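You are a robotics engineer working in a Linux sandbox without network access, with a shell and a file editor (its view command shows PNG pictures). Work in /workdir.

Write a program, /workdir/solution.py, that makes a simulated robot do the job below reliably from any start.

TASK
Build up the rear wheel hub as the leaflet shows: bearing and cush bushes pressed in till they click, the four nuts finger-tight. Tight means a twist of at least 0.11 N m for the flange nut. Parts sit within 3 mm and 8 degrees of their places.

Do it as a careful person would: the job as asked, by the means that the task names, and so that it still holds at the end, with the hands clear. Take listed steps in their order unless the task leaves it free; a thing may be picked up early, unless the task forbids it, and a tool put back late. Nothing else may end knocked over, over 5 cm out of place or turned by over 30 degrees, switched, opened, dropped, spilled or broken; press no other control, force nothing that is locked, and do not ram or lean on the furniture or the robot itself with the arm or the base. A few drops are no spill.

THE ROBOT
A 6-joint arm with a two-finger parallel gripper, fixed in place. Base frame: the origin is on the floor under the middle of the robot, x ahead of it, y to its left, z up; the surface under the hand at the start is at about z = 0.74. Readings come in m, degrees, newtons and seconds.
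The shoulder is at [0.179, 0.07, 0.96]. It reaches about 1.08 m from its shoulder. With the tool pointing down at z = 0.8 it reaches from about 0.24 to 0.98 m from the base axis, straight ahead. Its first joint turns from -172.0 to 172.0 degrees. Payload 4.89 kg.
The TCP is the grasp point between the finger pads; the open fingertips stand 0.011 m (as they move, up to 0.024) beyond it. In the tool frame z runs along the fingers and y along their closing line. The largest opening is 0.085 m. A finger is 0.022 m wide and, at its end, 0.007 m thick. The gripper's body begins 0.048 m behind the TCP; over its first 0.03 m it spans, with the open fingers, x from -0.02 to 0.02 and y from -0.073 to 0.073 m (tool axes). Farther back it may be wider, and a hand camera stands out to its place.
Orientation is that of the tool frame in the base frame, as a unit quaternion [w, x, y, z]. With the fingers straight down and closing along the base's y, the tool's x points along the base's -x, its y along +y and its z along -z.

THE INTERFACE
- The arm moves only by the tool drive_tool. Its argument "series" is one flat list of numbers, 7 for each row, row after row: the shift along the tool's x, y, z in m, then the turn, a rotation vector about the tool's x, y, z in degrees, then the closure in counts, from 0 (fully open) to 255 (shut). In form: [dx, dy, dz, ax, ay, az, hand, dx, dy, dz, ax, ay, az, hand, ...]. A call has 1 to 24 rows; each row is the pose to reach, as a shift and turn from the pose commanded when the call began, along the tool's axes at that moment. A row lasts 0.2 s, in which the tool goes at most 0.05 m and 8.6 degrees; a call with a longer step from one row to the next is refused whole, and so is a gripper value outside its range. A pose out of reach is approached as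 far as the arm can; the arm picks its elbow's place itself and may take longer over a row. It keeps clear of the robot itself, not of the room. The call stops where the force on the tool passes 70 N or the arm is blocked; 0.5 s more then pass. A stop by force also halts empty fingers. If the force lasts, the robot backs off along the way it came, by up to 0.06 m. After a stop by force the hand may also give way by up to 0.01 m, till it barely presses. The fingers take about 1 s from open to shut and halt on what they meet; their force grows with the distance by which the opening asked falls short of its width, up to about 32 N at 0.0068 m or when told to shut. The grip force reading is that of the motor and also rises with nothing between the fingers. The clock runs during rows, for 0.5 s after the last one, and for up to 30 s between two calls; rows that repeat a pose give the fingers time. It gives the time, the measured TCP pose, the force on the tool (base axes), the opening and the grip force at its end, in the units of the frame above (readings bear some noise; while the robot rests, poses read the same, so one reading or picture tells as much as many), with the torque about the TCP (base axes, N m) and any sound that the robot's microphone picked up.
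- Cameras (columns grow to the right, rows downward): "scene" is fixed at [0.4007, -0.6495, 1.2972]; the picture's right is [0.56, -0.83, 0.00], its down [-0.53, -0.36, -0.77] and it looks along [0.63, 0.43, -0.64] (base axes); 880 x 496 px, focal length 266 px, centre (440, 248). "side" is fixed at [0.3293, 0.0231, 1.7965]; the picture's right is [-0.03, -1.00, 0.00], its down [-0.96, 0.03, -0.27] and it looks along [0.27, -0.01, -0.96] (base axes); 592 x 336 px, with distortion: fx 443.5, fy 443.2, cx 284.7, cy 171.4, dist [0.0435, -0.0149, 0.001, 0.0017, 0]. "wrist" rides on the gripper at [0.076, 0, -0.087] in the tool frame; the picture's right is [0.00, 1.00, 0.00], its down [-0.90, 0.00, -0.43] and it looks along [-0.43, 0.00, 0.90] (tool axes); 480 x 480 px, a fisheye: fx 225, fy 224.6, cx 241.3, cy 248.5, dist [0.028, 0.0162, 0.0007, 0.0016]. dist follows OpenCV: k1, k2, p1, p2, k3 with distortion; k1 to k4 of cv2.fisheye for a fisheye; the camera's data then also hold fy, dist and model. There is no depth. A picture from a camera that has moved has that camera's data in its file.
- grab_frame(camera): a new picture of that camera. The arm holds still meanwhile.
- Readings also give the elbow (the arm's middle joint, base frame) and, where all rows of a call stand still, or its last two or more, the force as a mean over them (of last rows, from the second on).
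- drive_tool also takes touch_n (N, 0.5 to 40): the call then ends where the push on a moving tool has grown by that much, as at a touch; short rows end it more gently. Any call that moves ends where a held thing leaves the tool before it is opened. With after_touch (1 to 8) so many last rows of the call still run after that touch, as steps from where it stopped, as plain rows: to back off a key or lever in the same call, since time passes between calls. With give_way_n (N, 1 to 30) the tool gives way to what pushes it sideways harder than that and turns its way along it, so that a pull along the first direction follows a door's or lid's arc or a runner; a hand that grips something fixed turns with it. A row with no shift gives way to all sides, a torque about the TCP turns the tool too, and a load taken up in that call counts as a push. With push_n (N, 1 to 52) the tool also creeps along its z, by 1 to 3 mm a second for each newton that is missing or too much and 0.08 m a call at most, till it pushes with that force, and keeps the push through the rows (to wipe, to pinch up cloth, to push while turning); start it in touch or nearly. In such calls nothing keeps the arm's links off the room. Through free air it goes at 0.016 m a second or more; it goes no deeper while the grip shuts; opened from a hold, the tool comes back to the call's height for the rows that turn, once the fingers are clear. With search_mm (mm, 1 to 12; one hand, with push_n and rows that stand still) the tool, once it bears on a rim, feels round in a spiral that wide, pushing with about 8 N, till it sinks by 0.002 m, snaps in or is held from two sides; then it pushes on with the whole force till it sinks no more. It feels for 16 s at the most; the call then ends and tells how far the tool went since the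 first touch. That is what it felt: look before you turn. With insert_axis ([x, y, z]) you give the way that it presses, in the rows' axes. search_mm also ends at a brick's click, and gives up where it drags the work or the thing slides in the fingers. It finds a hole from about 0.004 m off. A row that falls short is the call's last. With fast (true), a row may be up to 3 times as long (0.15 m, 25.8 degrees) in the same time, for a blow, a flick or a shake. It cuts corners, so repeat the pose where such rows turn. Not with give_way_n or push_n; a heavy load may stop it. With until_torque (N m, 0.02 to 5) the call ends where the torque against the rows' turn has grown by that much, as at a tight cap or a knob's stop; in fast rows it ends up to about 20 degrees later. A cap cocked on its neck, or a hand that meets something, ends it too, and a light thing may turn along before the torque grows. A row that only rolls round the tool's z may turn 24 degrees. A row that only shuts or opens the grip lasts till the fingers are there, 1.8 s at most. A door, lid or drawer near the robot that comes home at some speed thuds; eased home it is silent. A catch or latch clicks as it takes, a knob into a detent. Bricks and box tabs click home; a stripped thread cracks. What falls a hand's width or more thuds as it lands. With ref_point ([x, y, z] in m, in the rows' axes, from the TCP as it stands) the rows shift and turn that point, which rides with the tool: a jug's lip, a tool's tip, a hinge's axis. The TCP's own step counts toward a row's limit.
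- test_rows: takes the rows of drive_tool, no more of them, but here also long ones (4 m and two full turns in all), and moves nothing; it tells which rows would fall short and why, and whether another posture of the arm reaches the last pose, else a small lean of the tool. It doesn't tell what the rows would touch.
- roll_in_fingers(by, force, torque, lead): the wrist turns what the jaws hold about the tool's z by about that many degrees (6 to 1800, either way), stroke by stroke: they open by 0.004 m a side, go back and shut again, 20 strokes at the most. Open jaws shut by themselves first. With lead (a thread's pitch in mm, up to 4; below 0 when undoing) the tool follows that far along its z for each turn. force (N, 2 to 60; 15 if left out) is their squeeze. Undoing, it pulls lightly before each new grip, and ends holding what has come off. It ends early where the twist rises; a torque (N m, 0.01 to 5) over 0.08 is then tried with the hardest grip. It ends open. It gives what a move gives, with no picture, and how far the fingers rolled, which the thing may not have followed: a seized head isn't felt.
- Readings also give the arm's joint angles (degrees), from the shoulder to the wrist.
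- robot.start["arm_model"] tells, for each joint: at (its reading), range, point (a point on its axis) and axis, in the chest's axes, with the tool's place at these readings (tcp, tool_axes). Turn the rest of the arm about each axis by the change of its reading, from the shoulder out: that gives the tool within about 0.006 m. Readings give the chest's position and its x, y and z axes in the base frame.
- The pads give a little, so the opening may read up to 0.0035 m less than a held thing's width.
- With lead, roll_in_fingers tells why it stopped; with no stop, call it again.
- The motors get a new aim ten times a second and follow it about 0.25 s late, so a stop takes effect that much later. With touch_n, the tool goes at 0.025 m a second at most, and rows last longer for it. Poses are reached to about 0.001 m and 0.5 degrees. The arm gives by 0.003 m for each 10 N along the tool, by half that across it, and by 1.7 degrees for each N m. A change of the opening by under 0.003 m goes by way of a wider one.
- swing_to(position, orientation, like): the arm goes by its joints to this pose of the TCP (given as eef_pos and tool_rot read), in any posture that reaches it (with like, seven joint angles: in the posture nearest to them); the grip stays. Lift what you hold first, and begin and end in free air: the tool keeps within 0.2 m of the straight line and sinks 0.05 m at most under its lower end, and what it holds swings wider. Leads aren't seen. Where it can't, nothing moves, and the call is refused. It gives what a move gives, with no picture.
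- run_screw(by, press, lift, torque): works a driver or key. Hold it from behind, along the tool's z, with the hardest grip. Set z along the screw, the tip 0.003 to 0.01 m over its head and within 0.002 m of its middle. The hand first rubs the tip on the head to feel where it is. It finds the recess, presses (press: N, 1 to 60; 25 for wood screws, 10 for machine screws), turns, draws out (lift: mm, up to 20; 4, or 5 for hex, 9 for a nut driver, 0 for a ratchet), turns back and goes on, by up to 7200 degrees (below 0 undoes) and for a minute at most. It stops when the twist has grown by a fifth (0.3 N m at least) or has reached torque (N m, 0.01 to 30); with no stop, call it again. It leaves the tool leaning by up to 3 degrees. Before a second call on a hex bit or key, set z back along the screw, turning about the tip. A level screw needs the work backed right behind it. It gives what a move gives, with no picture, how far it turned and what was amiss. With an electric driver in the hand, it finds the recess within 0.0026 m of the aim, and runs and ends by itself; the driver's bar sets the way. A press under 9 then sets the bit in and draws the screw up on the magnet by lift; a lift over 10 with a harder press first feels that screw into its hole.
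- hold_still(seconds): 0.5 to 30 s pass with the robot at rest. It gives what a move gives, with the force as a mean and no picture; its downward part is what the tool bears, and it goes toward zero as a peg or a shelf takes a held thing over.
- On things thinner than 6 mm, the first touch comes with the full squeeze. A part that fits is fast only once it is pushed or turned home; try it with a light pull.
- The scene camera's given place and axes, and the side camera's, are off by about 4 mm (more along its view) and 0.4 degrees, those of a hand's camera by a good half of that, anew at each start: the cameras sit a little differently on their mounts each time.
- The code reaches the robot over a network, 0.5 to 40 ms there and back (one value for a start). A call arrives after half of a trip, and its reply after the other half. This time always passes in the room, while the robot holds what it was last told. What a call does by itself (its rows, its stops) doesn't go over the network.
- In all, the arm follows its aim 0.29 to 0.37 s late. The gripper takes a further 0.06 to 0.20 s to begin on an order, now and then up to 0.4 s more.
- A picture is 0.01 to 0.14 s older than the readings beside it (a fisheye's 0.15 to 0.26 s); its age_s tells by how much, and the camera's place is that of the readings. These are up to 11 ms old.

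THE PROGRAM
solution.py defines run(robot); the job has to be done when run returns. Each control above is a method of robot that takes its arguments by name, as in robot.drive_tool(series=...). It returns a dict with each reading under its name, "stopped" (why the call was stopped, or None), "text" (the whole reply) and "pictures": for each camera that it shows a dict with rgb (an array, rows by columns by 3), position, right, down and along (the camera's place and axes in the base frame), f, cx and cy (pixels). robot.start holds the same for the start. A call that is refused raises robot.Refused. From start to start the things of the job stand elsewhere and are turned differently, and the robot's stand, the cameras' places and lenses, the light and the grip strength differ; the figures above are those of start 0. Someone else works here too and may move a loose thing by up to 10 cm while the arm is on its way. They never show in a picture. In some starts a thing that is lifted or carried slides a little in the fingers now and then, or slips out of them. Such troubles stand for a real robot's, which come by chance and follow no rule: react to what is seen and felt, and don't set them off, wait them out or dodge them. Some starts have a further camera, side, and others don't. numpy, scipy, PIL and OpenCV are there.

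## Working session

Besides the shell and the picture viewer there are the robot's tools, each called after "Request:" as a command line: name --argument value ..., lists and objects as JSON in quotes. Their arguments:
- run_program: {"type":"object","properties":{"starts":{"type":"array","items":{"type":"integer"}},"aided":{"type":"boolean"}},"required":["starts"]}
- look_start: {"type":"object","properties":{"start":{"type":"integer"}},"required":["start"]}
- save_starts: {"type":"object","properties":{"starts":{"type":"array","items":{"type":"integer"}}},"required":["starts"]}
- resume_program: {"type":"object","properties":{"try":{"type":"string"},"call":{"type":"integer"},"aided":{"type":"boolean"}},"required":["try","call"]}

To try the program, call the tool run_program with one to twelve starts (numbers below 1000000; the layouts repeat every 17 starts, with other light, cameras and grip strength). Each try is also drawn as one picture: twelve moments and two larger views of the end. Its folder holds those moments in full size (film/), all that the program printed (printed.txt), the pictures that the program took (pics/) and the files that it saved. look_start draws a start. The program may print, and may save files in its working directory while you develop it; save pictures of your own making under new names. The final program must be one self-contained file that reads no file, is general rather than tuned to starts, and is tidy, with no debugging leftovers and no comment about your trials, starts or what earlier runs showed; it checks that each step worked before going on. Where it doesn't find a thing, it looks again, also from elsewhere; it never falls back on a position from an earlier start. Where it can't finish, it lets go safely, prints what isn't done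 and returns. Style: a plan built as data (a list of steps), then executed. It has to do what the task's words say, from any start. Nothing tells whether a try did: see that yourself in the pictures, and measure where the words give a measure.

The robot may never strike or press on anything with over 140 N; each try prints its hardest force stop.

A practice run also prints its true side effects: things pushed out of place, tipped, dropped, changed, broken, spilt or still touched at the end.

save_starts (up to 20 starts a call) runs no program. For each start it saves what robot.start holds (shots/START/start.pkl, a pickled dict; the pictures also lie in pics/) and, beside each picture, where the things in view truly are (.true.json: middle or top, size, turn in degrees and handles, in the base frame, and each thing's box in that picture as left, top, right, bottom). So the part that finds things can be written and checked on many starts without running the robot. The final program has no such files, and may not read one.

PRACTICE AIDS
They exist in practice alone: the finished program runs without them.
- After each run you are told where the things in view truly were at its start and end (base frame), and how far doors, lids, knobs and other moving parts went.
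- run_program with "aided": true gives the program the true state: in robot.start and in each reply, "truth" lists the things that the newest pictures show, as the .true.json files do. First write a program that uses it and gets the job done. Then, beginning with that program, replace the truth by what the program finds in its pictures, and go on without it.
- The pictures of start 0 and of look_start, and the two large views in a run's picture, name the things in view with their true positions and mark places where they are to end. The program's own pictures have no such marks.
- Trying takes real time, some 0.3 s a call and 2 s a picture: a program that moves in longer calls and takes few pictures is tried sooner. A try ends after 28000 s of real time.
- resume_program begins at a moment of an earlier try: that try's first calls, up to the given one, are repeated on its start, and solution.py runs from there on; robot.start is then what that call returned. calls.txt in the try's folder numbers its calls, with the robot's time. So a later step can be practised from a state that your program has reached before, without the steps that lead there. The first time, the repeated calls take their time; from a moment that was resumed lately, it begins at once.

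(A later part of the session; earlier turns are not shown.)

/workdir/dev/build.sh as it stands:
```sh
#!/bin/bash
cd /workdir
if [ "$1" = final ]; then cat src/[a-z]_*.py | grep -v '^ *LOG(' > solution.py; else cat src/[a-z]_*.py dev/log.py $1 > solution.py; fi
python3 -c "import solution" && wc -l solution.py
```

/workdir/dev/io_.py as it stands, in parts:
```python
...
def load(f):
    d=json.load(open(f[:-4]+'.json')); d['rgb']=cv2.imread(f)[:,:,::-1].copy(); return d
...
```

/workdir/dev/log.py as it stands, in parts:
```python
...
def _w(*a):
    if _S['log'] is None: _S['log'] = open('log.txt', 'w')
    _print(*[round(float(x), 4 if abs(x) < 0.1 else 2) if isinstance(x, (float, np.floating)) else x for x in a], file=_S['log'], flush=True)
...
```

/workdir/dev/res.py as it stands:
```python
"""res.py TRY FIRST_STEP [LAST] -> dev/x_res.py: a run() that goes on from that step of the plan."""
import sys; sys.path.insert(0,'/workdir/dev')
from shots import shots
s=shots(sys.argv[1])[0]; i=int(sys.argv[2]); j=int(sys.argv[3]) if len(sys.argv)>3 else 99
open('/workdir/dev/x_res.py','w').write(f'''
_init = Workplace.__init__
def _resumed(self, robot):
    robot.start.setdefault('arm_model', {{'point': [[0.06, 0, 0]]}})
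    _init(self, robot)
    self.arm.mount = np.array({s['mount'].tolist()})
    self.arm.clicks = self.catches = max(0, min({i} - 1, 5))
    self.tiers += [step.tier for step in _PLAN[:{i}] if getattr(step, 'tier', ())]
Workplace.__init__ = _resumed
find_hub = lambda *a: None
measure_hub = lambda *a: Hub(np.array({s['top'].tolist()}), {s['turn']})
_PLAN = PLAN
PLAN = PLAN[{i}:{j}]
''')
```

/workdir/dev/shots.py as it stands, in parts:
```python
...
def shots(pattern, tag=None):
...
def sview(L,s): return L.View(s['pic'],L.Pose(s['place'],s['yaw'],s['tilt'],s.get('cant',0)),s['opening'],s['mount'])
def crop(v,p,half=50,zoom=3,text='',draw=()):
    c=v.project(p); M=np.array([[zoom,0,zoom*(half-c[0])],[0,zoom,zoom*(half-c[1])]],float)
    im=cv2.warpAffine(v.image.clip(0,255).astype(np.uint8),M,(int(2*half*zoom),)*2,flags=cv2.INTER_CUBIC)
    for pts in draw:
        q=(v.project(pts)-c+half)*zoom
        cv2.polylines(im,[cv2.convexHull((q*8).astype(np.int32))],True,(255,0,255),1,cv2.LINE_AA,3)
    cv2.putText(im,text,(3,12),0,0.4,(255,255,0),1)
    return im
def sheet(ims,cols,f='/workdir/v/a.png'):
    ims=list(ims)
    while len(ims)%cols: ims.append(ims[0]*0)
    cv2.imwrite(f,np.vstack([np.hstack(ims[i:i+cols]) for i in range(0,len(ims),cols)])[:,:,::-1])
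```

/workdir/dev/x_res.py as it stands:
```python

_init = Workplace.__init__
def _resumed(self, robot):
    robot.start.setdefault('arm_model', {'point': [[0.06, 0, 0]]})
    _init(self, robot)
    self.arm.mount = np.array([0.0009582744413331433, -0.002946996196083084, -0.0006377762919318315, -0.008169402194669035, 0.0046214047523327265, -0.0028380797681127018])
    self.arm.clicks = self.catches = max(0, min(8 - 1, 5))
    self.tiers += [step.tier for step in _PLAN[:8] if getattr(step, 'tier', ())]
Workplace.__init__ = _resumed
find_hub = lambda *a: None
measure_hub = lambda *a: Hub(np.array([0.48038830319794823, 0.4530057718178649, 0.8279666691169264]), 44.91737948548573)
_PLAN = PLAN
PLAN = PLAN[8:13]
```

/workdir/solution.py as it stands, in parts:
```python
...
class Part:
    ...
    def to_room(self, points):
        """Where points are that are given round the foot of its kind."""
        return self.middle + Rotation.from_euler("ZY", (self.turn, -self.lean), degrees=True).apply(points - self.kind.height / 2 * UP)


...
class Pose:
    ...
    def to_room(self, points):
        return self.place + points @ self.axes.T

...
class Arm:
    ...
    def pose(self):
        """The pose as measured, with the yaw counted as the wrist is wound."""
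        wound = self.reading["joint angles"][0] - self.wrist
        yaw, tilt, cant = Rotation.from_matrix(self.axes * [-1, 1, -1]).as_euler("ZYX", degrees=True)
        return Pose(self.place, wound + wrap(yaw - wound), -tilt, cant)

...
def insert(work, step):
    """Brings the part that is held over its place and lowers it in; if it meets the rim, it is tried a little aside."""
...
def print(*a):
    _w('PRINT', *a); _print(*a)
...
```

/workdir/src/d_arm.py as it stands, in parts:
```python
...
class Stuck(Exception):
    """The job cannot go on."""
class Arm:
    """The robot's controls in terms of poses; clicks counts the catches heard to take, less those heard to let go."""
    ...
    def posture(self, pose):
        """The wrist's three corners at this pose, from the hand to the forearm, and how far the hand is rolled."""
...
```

```bash
cd /workdir; python3 - <<'E'
import sys; sys.path.insert(0,'dev'); sys.path.insert(0,'.')
import solution as L, numpy as np
from shots import *
ims=[]
for run,t0,t1 in (('037_start101',400,420),('037_start100',1100,1230),('037_start108',1000,1420),('037_start103',1030,1200)):
    for s in shots(run):
        if s['tag'] in('inspect','bore','inhand') and t0<=s['clock']<=t1 and not (s['tag']=='inhand' and ims and last=='inhand'):
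            v=sview(L,s); last=s['tag']
            p=s['foot']+[0,0,0.01] if 'foot' in s else v.pose.to_room(s['middle'])
            T=min((t for t in s['truth'] if t['name'] in L._NAMES), key=lambda t:math.dist(t['centre'],p))
            ims.append(crop(v,p,40,2.5,f"{run[-3:]} {s['clock']:.0f} {s['tag'][:4]} {T['name'][-4:]} t{T['tilt']} l{s.get('lean','')}"))
sheet(ims,7)
print(len(ims))
E
grep -v "centre \[\|spun\|twist\|sprocket 0" runs/037_start108/log.txt | cut -c1-200 | sed -n '/ 99[0-9] #/,$p' | grep -v "lowered\|slide\|inhand"| head -50
```

```text
27
  990 #525 inspect axle collar -> axle collar 1.0 yaw/tilt -163 0 0 at [ 0.566  -0.6096] turn 0.0 0 | true axle collar [0.0, 0.4] -116.0 0
  996 #530 bore -0.0002 true [0.1, 0.1, 0.1] tilt 0
  996 #530 took axle collar opening 0.0198 foot [-6.6, -0.0, 25.1] 0.0 off [0.4, -0.3, 0.0] yaw/tilt -163.12 0
 1009 #537 inspect axle collar -> axle collar 1.0 yaw/tilt -52 0 0 at [ 0.3169 -0.4151] turn 0.0 0 | true axle collar [0.9, 0.9] -5.0 0
 1016 #542 bore -0.0002 true [0.2, 0.4, 0.1] tilt 0
 1016 #542 took axle collar opening 0.0191 foot [0.2, 0.0, 25.3] 0.0 off [0.0, -0.4, 0.2] yaw/tilt -48.64 0
PRINT axle collar: the axle collar has slipped out of the fingers
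 1017 #543 trouble clicks 5 [('llar', [0.337, -0.396, 0.75], 90)]
 1038 #558 survey hub [ 0.4529 -0.5511  0.8281] -44.92 llar_ ring ring
 1070 #560 inspect axle collar -> axle collar 0.95 yaw/tilt -135 0 0 at [ 0.3374 -0.395 ] turn 0.0 0 | true axle collar [0.4, 1.0] -46.0 90
PRINT axle collar: the fingers missed the axle collar
 1079 #566 trouble clicks 5 [('llar', [0.339, -0.399, 0.75], 90)]
 1102 #581 survey hub [ 0.4529 -0.5511  0.8281] -44.92 llar ring ring llar_
 1134 #583 inspect axle collar -> axle collar 0.78 yaw/tilt -46 0 0 at [ 0.3383 -0.3975] turn 0.0 0 | true axle collar [-0.7, 1.5] -44.0 90
 1140 #588 bore 0.0 true [-1.6, -0.3, 0.1] tilt 90
 1140 #588 took axle collar opening 0.02 foot [0.5, 0.0, 25.1] 0.0 off [0.2, -0.4, 0.0] yaw/tilt -45.6 0
      DROP axle collar offsets [-154.1, 22.7] height 188.9
      stop: stopped in row 7: the held thing left the tool; the commanded pose is now the measured one at 1143.3 [359.8, -426.2, 929.0]
PRINT axle collar: the arm was stopped: stopped in row 7: the held thing left the tool; the commanded pose is now the measured one
 1143 #590 trouble clicks 5 [('llar', [0.334, -0.405, 0.75], 90)]
PRINT the axle collar has slipped out of the fingers
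 1167 #606 survey hub [ 0.4529 -0.5511  0.8281] -44.92 llar_ ring ring
 1201 #609 inspect axle collar -> axle collar 0.95 yaw/tilt 49 0 0 at [ 0.3351 -0.4056] turn 0.0 0 | true axle collar [1.1, -0.6] -42.0 90
 1206 #614 bore -0.0035 true [0.4, -0.5, 0.1] tilt 90
 1206 #614 took axle collar opening 0.0185 foot [0.2, -0.0, 25.0] 0.0 off [-0.2, 0.3, -0.1] yaw/tilt 49.56 0
PRINT axle collar: it does not go in
 1234 #634 trouble clicks 5 [('llar', [0.452, -0.55, 0.871], 90)]
 1243 #641 inspect axle collar -> axle collar 0.83 yaw/tilt -52 0 0 at [ 0.3146 -0.4162] turn 0.0 0 | true axle collar [-0.4, 0.8] -142.0 90
PRINT axle collar: the fingers missed the axle collar
 1252 #647 trouble clicks 5 [('llar', [0.321, -0.411, 0.75], 90)]
 1274 #662 survey hub [ 0.4529 -0.5511  0.8281] -44.92 llar_ ring ring
 1296 #664 inspect axle collar -> axle collar 1.0 yaw/tilt -230 0 0 at [ 0.321  -0.4112] turn 131.32 90 | true axle collar [0.0, -0.2] -139.0 90
PRINT axle collar: the arm was stopped: it fell short
 1300 #665 trouble clicks 5 [('llar', [0.321, -0.411, 0.75], 90)]
 1326 #681 survey hub [ 0.4529 -0.5511  0.8281] -44.92 llar_ ring ring  nut  nut
 1350 #683 inspect axle collar -> axle collar 1.0 yaw/tilt -229 0 0 at [ 0.321  -0.4108] turn 131.6 90 | true axle collar [0.0, 0.2] -139.0 90
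PRINT axle collar: the arm was stopped: it fell short
 1353 #684 trouble clicks 5 [('llar', [0.321, -0.411, 0.75], 90)]
 1379 #700 survey hub [ 0.4529 -0.5511  0.8281] -44.92 llar_ ring ring
 1400 #702 inspect axle collar -> axle collar 0.89 yaw/tilt -228 0 0 at [ 0.3213 -0.4112] turn 0.0 0 | true axle collar [0.3, -0.2] -139.0 90
PRINT axle collar: the fingers missed the axle collar
 1417 #710 trouble clicks 5 [('llar', [0.319, -0.413, 0.75], 90)]
PRINT Stopped at axle collar: too many tries have failed. Not done: axle collar, bushes home at the end.
 1421 #712 end clicks 5 [('llar', [0.319, -0.413, 0.75], 90)]
```

View /workdir/v/a.png

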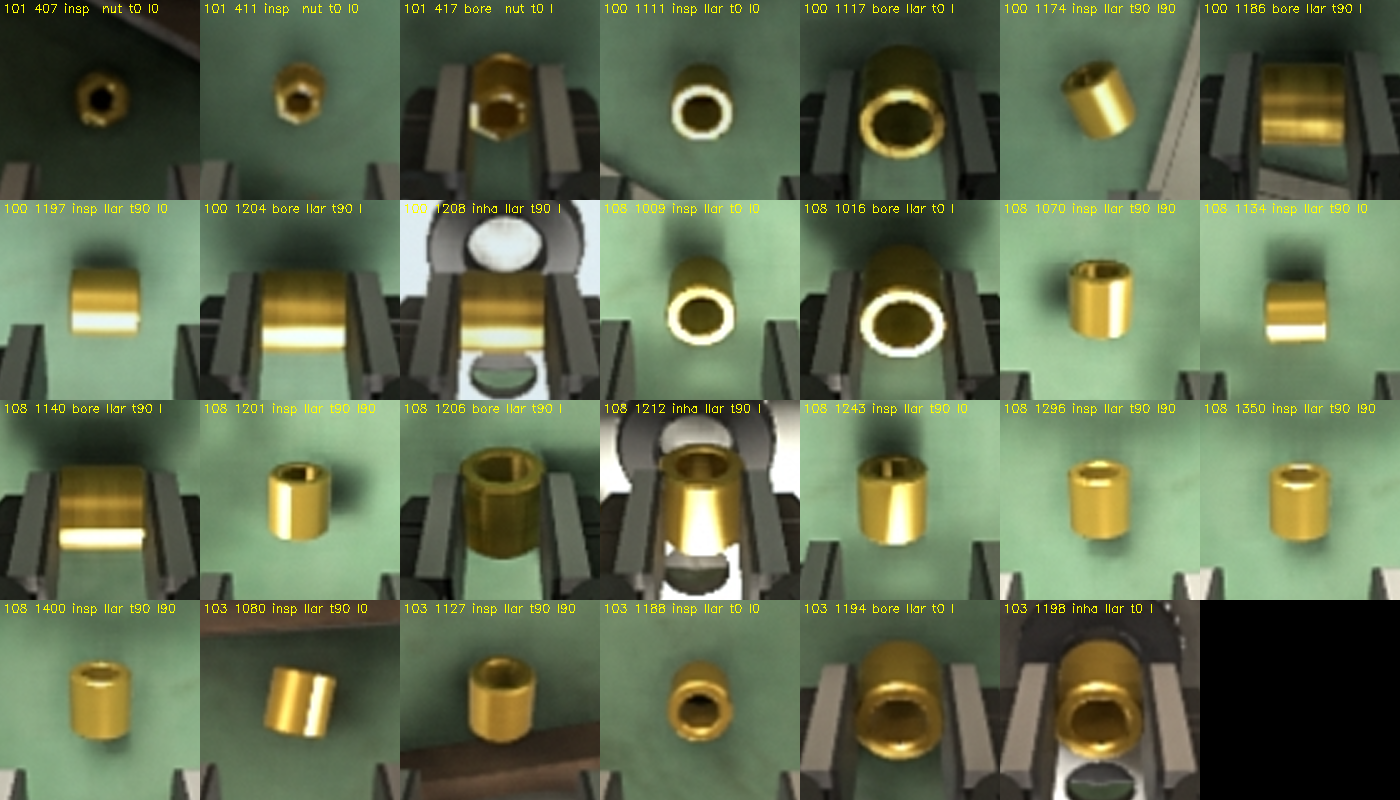

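```bash
cd /workdir; python3 - <<'E'
import glob,re,ast
for d in sorted(glob.glob('runs/029_*')+glob.glob('runs/037_*')):
    L=open(d+'/log.txt').read().splitlines(); took=None; out=[]; n=0
    for l in L:
        if ' took ' in l: took=l; first=True; n+=1
        m=re.search(r' slide (\S+) true (\[.*?\]) tilt (\d+)',l)
        if m and first:
            first=False
            v=ast.literal_eval(m.group(2))
            if max(map(abs,v))>1.45 or int(m.group(3))>2 or 'inf' in m.group(1) or abs(float(m.group(1)))>0.0014: out.append('%s seen %s true %s tilt %s'%(took.split('took ')[1].split(' opening')[0][-8:],m.group(1),v,m.group(3)))
        if 'slipped out' in l: out.append('OUT '+took.split('took ')[1].split(' opening')[0][-8:]+' #%d'%n)
    print(d[5:],n,'; '.join(out))
E
```

```text
029_start72 13 
029_start73 15 
029_start74 17 OUT ush bush #5
029_start75 15 
029_start76 16 
029_start77 14 
029_start80 17 OUT  carrier #7; OUT  carrier #8
029_start82 13 
029_start84 15 
029_start95 14 
029_start96 18 
037_start100 27  carrier seen 0.0006 true [1.0, -0.2, -2.0] tilt 0; ange nut seen -0.0026 true [-0.3, 0.1, -2.4] tilt 1; ange nut seen 0.0018 true [0.1, -0.0, 2.4] tilt 1; ange nut seen 0.0028 true [0.1, -0.0, 3.9] tilt 0; OUT ange nut #17; OUT e collar #19; e collar seen 0.0 true [-3.1, -0.7, -0.0] tilt 90; e collar seen 0.0 true [-4.4, 0.3, 0.2] tilt 90; e collar seen 0.0 true [-2.8, -0.0, 0.6] tilt 90; e collar seen 0.0 true [-1.4, -0.2, 0.4] tilt 90; e collar seen 0.0 true [-2.5, -0.4, 0.6] tilt 90; e collar seen 0.0 true [-3.7, -0.2, 0.7] tilt 90; e collar seen 0.0 true [-2.9, 0.5, 0.7] tilt 90
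037_start101 12 OUT ush bush #3;  carrier seen 0.0004 true [0.3, 0.2, -2.6] tilt 0
037_start102 16 nce tube seen -0.0016 true [-0.7, 0.5, 0.2] tilt 0; ush bush seen -0.0025 true [0.7, -0.5, -2.5] tilt 0;  carrier seen 0.0003 true [0.8, -0.4, -2.2] tilt 1
037_start103 19 nce tube seen 0.0 true [1.7, -0.3, -0.0] tilt 0;  carrier seen -0.0007 true [-0.3, -0.4, -2.6] tilt 0; OUT sprocket #8; OUT sprocket #9; ange nut seen -0.0012 true [-1.6, 0.1, -0.0] tilt 0; OUT e collar #17; OUT e collar #18
037_start104 8 OUT ush bush #6; OUT  carrier #8
037_start105 16  carrier seen 0.0007 true [1.3, -0.2, -2.3] tilt 0; OUT ange nut #12; OUT ange nut #13
037_start106 15 nce tube seen -0.0018 true [-0.4, 0.3, 0.1] tilt 0;  carrier seen 0.0001 true [0.9, 0.0, -3.0] tilt 0
037_start107 16 ush bush seen 0.0007 true [1.7, 0.0, 0.3] tilt 0;  carrier seen 0.0003 true [0.6, -0.3, -1.8] tilt 0; ange nut seen 0.0001 true [1.6, -0.4, 0.3] tilt 1
037_start108 19 OUT  carrier #7;  carrier seen -0.0002 true [0.3, 0.0, -1.9] tilt 0; OUT ange nut #10; OUT e collar #17; OUT e collar #18; e collar seen 0.0 true [0.5, 0.0, 0.6] tilt 90
037_start109 16  carrier seen 0.0002 true [0.7, 0.1, -2.0] tilt 0; sprocket seen 0.0021 true [0.4, 0.5, 4.2] tilt 2; OUT sprocket #8; OUT sprocket #9
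037_start110 15  carrier seen 0.0 true [1.1, -0.1, -2.3] tilt 0
037_start77 16  carrier seen -0.0001 true [-0.2, 0.1, -1.9] tilt 0; ange nut seen -0.0019 true [-0.2, -0.3, -1.1] tilt 0
```

```bash
cd /workdir; python3 dev/res.py 037_start108 13 14; cat > dev/x2.py <<'E'

_c2 = Arm.call
def _verbose(self, control, **k):
    r = _c2(self, control, **k)
    t = self.reading['text']
    if 'short' in t or 'reach' in t: _w('TEXT', control, t[:900], 'pose', self.pose)
    return r
Arm.call = _verbose
_m2 = Arm.move
def _move(self, *goals, **k):
    try: _m2(self, *goals, **k)
    except Trouble:
        _w('GOALS', goals, 'AT', self.pose, self.reading['joint angles'], self.posture(self.pose)[1], self.posture(goals[-1])[1], self.reading['text'][:900]); raise Stuck('test')
Arm.move = _move
E
cat dev/x_res.py dev/x2.py > dev/x.py; dev/build.sh dev/x.py; python3 -c "
import pickle,glob
f=glob.glob('shots/*/start.pkl')[0]; s=pickle.load(open(f,'rb')); print(s['arm_model'])"
```

```text
1442 solution.py
{'at': [-76.43, 6.35, 0.0, 88.38, 94.74, 90.0, -76.43], 'range': [[-170.0, 170.0], [-95.0, 112.0], [0.0, 0.0], [2.0, 164.0], [-66.0, 273.0], [-170.0, 170.0], [-175.0, 175.0]], 'point': [[0.06, 0.0, 0.0], [0.1941, 0.0324, 0.0], [0.1941, 0.0324, 0.0], [0.0778, -0.0441, 0.4224], [0.1695, -0.4238, 0.3901], [0.2929, -0.394, 0.3901], [0.3164, -0.4912, 0.2901]], 'axis': [[0.0, 0.0, 1.0], [0.9721, 0.2346, 0.0], [0.0, 0.0, 0.0], [0.9721, 0.2346, 0.0], [-0.9721, -0.2346, 0.0], [-0.2346, 0.9721, -0.0001], [0.0, -0.0001, -1.0]], 'slides': [False, False, False, False, False, False, False], 'tcp': [0.3164, -0.4913, 0.148], 'tool_axes': [[-1.0, 0.0, 0.0], [0.0, 1.0, -0.0001], [0.0, -0.0001, -1.0]]}
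```

Request:
resume_program --try "037_start108" --call 648 --aided true

```text
start 108: the program ran to its end; ended at 1615 s after 144 calls; force stops 4, the hardest at 86 N; side effects: none; picture: runs/038_start108/film.png
truly, at the start (base frame, m): distance tube middle [0.43, -0.427, 0.762], turned 36.0 degrees; sprocket carrier middle [0.362, -0.779, 0.761], turned -141.0 degrees; bright drive sprocket middle [0.544, -0.345, 0.757], turned -140.0 degrees; axle collar middle [0.566, -0.61, 0.75], turned -116.0 degrees; wheel bearing middle [0.231, -0.597, 0.746], turned 56.0 degrees; cush bush middle [0.465, -0.741, 0.752], turned -173.0 degrees; cush bush middle [0.099, -0.557, 0.752], turned -157.0 degrees; cush bush middle [0.247, -0.43, 0.752], turned 98.0 degrees; cush bush middle [0.337, -0.633, 0.752], turned 172.0 degrees; flange nut middle [0.741, -0.361, 0.746], turned -142.0 degrees; flange nut middle [0.58, -0.482, 0.746], turned -129.0 degrees; flange nut middle [0.555, -0.654, 0.746], turned 48.0 degrees; flange nut middle [0.341, -0.408, 0.746], turned 137.0 degrees; indicator bulb middle [0.714, -0.042, 0.762], turned -135.0 degrees; stop lamp bulb middle [0.753, -0.004, 0.765], turned -135.0 degrees; bulb holder middle [0.753, -0.004, 0.748], turned -135.0 degrees
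truly, at the end (base frame, m): distance tube middle [0.452, -0.551, 0.793], turned 104.0 degrees; sprocket carrier middle [0.353, -0.791, 0.761], turned -129.0 degrees; bright drive sprocket middle [0.467, -0.533, 0.833], turned -145.0 degrees; axle collar middle [0.453, -0.551, 0.846], turned 90.0 degrees; wheel bearing middle [0.453, -0.552, 0.822], turned 60.0 degrees; cush bush middle [0.479, -0.525, 0.818], turned 165.0 degrees; cush bush middle [0.426, -0.578, 0.818], turned -163.0 degrees; cush bush middle [0.479, -0.578, 0.818], turned 105.0 degrees; cush bush middle [0.426, -0.525, 0.818], turned 160.0 degrees; flange nut middle [0.453, -0.594, 0.842], turned 165.0 degrees; flange nut middle [0.453, -0.508, 0.842], turned -74.0 degrees; flange nut middle [0.498, -0.553, 0.842], turned 105.0 degrees; flange nut middle [0.409, -0.55, 0.842], turned 110.0 degrees; sprocket board middle [0.544, -0.345, 0.747], turned -140.0 degrees; hub leaflet middle [0.719, -0.676, 0.873], turned -134.0 degrees
axle collar: the axle collar has slid in the fingers
axle collar: it is not at its place
axle collar: the flange nut is not where it was seen
axle collar: no axle collar is to be seen
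axle collar: no axle collar is to be seen
axle collar: the axle collar is not where it was seen
axle collar: no axle collar is to be seen
axle collar: no axle collar is to be seen
Stopped at axle collar: too many tries have failed. Not done: axle collar.
```

```bash
cd /workdir; cut -c1-1500 runs/038_start108/log.txt | head -40
```

```text
 1248 #0 begin
       sprocket 0.27
 1270 #14 survey hub [ 0.4529 -0.5511  0.8281] -44.92 rier llar ring ring
 1288 #16 inspect axle collar -> axle collar 1.0 yaw/tilt -137 0 0 at [ 0.314  -0.4157] turn 0.0 0 | true axle collar [0.0, 0.3] 3.0 0
 1294 #21 bore -0.0029 true [2.7, 0.1, 0.1] tilt 0
 1294 #21 took axle collar opening 0.0197 foot [-2.4, -0.0, 24.2] 0.0 off [-0.2, -0.4, -0.9] yaw/tilt -136.93 0
 1300 #24 slide 0.0024 true [2.8, -0.1, -0.0] tilt 0
PRINT axle collar: the axle collar has slid in the fingers
 1300 #24 trouble clicks 5 []
 1310 #31 inspect axle collar -> axle collar 1.0 yaw/tilt -52 0 0 at [ 0.3156 -0.413 ] turn 0.0 0 | true axle collar [0.6, -0.0] 87.0 0
 1316 #36 bore -0.0003 true [0.1, -0.3, 0.1] tilt 0
 1316 #36 took axle collar opening 0.0192 foot [-0.4, -0.0, 25.2] 0.0 off [0.4, 0.4, 0.1] yaw/tilt -48.61 0
 1321 #39 slide 0.0002 true [1.0, -0.3, -0.2] tilt 0
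 1321 #39 inhand opening 0.0192 true-thought [1.0, -0.3, -0.2] turn -0.0 tilt 0
 1324 #41 lowered axle collar reached 10.7 off [0.2, 0.1] F [1.1, 0.4, -0.5]
 1333 #47 top 4 N excess -6.0 clicks 5
PRINT axle collar: it is not at its place
 1333 #47 trouble clicks 5 []
       sprocket 0.26
 1354 #62 survey hub [ 0.4529 -0.5511  0.8281] -44.92 rier ring ring  nut
 1388 #64 inspect flange nut -> cush bush 0.47 yaw/tilt -130 8 0 at [ 0.1988 -0.9193] turn 0.0 0 | true sprocket carrier [-154.2, -128.3] -129.0 0
PRINT axle collar: the flange nut is not where it was seen
 1388 #64 trouble clicks 5 []
       sprocket 0.27
 1412 #79 survey hub [ 0.4529 -0.5511  0.8281] -44.92 rier ring ring
PRINT axle collar: no axle collar is to be seen
 1412 #79 trouble clicks 5 []
       sprocket 0.26
 1457 #94 survey hub [ 0.4529 -0.5511  0.8281] -44.92 rier ring ring
PRINT axle collar: no axle collar is to be seen
 1457 #94 trouble clicks 5 []
       sprocket 0.25
 1499 #109 survey hub [ 0.4529 -0.5511  0.8281] -44.92 rier ring ring llar_
 1523 #111 inspect axle collar -> cush bush 0.39 yaw/tilt -53 8 0 at [ 0.1936 -0.9175] turn 0.0 0 | true sprocket carrier [-159.4, -126.5] -129.0 0
PRINT axle collar: the axle collar is not where it was seen
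 1523 #111 trouble clicks 5 []
       sprocket 0.3
 1546 #126 survey hub [ 0.4529 -0.5511  0.8281] -44.92 rier ring ring
PRINT axle collar: no axle collar is to be seen
 1546 #126 trouble clicks 5 []
```

```bash
cd /workdir; ls; wc -l src/*; cat dev/build.sh; cat dev/log.py
```

```text
dev
pics
runs
shots
show_start.py
solution.py
src
start0
v
   42 src/a_head.py
  155 src/b_shapes.py
  199 src/c_view.py
  133 src/d_arm.py
   73 src/e_hub.py
  221 src/f_bench.py
  293 src/g_job.py
  223 src/h_steps.py
 1339 total
#!/bin/bash
cd /workdir
if [ "$1" = final ]; then cat src/[a-z]_*.py | grep -v '^ *LOG(' > solution.py; else cat src/[a-z]_*.py dev/log.py $1 > solution.py; fi
python3 -c "import solution" && wc -l solution.py


# ---- development log
import pickle
np.set_printoptions(precision=4, suppress=True, linewidth=200)
_NAMES = {'distance tube': TUBE, 'wheel bearing': BEARING, 'cush bush': BUSH, 'flange nut': NUT, 'axle collar': COLLAR, 'sprocket carrier': CARRIER, 'bright drive sprocket': SPROCKET}
_S = dict(log=None, shots=[], truth=[], n=0)
_print = print
def _w(*a):
    if _S['log'] is None: _S['log'] = open('log.txt', 'w')
    _print(*[round(float(x), 4 if abs(x) < 0.1 else 2) if isinstance(x, (float, np.floating)) else x for x in a], file=_S['log'], flush=True)
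def print(*a):
    _w('PRINT', *a); _print(*a)
def _mm(v): return (np.asarray(v) * 1000).round(1).tolist()
_call = Arm.call
def _logged(self, control, **k):
    r = _call(self, control, **k)
    _S['n'] += 1
    if self.reading.get('heard'): _w('      heard', self.reading['heard'], 'at', self.reading['clock'])
    if r and 'left the tool' in r and _S.get('work'): _drop(_S['work'])
    if r and 'as much as was ask' not in r: _w('      stop:', r[:90], 'at', self.reading['clock'], _mm(self.place))
    return r
Arm.call = _logged
def _look(self):
    r = self.robot.grab_frame(camera='wrist')
    _S['n'] += 1
    _S['truth'] = r.get('truth', [])
    _S['pic'] = r['pictures']['wrist']
    return View(r['pictures']['wrist'], self.pose, self.opening, self.mount)
Arm.look = _look
def _true(p, kind=None):
    T = [t for t in _S['truth'] if t['name'] in _NAMES and (kind is None or _NAMES[t['name']] is kind)]
    return min(T, key=lambda t: math.dist(t['centre'], p), default=None)
def _keep(tag, work, **k):
    a = work.arm
    _S['shots'].append(dict(tag=tag, pic=_S['pic'], place=a.place, axes=a.axes, yaw=a.pose.yaw, tilt=a.pose.tilt, cant=a.pose.cant, opening=a.opening, mount=a.mount, top=work.hub.top, turn=work.hub.turn, truth=_S['truth'], clock=a.reading['clock'], **k))
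    with open('shots.pkl', 'ab') as f: pickle.dump(_S['shots'].pop(), f)
def _drop(work):
    _w('      DROP', work.held and work.held.kind.name, 'offsets', _mm(work.hub.offsets(work.arm.place)), 'height', _mm(work.arm.place[2] - work.hub.table))
def LOG(tag, work, *a):
    if work is None: return _w('      ', tag, *a)
    _S['work'] = work
    arm = work.arm; t = '%5.0f #%d %s' % (arm.reading['clock'], _S['n'], tag)
    if tag == 'survey':
        _w(t, 'hub', work.hub.top, work.hub.turn, ' '.join(p.kind.name[-4:] + '_' * (p.lean == 90) for p in work.bench.parts))
    elif tag == 'inspect':
        part, found, support = a
        T = _true((found or part).spot)
        _keep(tag, work, kind=part.kind.name, foot=part.spot, lean=part.lean, pturn=part.turn)
        _w(t, part.kind.name, '->', found and found.kind.name, support, 'yaw/tilt', round(arm.pose.yaw), round(arm.pose.tilt), round(arm.pose.cant), 'at', (found or part).spot[:2], 'turn', found and found.turn, found and found.lean,
           *(['| true', T['name'], _mm((found or part).spot[:2] - T['centre'][:2]), T['yaw'], T['tilt']] if T else []))
    elif tag == 'took':
        _w(t, work.held.kind.name, 'opening', arm.opening, 'foot', _mm(work.held.middle), work.held.tilt, 'off', _mm(arm.place - a[0].place), 'yaw/tilt', a[0].yaw, a[0].tilt)
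    elif tag == 'inhand':
        h = work.held
        foot = h.part_at(arm.pose).spot
        _keep(tag, work, kind=h.kind.name, foot=foot, pturn=arm.pose.yaw + h.turn, hfoot=h.middle)
        T = _true(foot, h.kind)
        _w(t, 'opening', arm.opening, *(['true-thought', _mm((np.array(T['centre']) - foot - (T['size'][2] / 2 if T['tilt'] < 45 else 0) * UP) @ arm.axes), 'turn', wrap(T['yaw'] - arm.pose.yaw - h.turn, 90) * h.kind.square, 'tilt', T['tilt']] if T else []))
    elif tag == 'lowered':
        h = work.held
        _w(t, a[0].name, 'reached', a[1] * 1000, 'off', _mm(h.part_at(arm.pose).spot - a[0].point(work.hub, a[1]))[:2], 'F', arm.reading['contact_force'])
    elif tag in ('bore', 'slide'):
        h = work.held; T = _true(h.part_at(arm.pose).middle, h.kind)
        _keep(tag, work, kind=h.kind.name, middle=h.middle.copy(), value=a[0])
        _w(t, a[0], *(['true', _mm((np.array(T['centre']) - h.part_at(arm.pose).middle) @ arm.axes), 'tilt', T['tilt']] if T else []))
    elif tag == 'top':
        _w(t, a[0], 'N excess', a[1] * 1000, 'clicks', arm.clicks)
    elif tag == 'stroke':
        r = arm.reading
        _w(t, round(a[1]), _mm(arm.place - a[0].point(work.hub, 0)), 'lean', _mm(arm.axes[:2, 2]), 'F', r['contact_force'], 'T', r['torque'], 'op', r['opening'], 'STOP' if a[2] else '')
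    elif tag in ('trouble', 'end') and work.hub:
        arm.look(); _keep(tag, work)
        _w(t, 'clicks', arm.clicks, [(x['name'][-4:], x['centre'], x['tilt']) for x in _S['truth'] if x['name'] in _NAMES and (x['tilt'] > 2 or tag == 'end' and apart(x['centre'], work.hub.top) > 0.06)])
    else:
        _w(t, *a)
```

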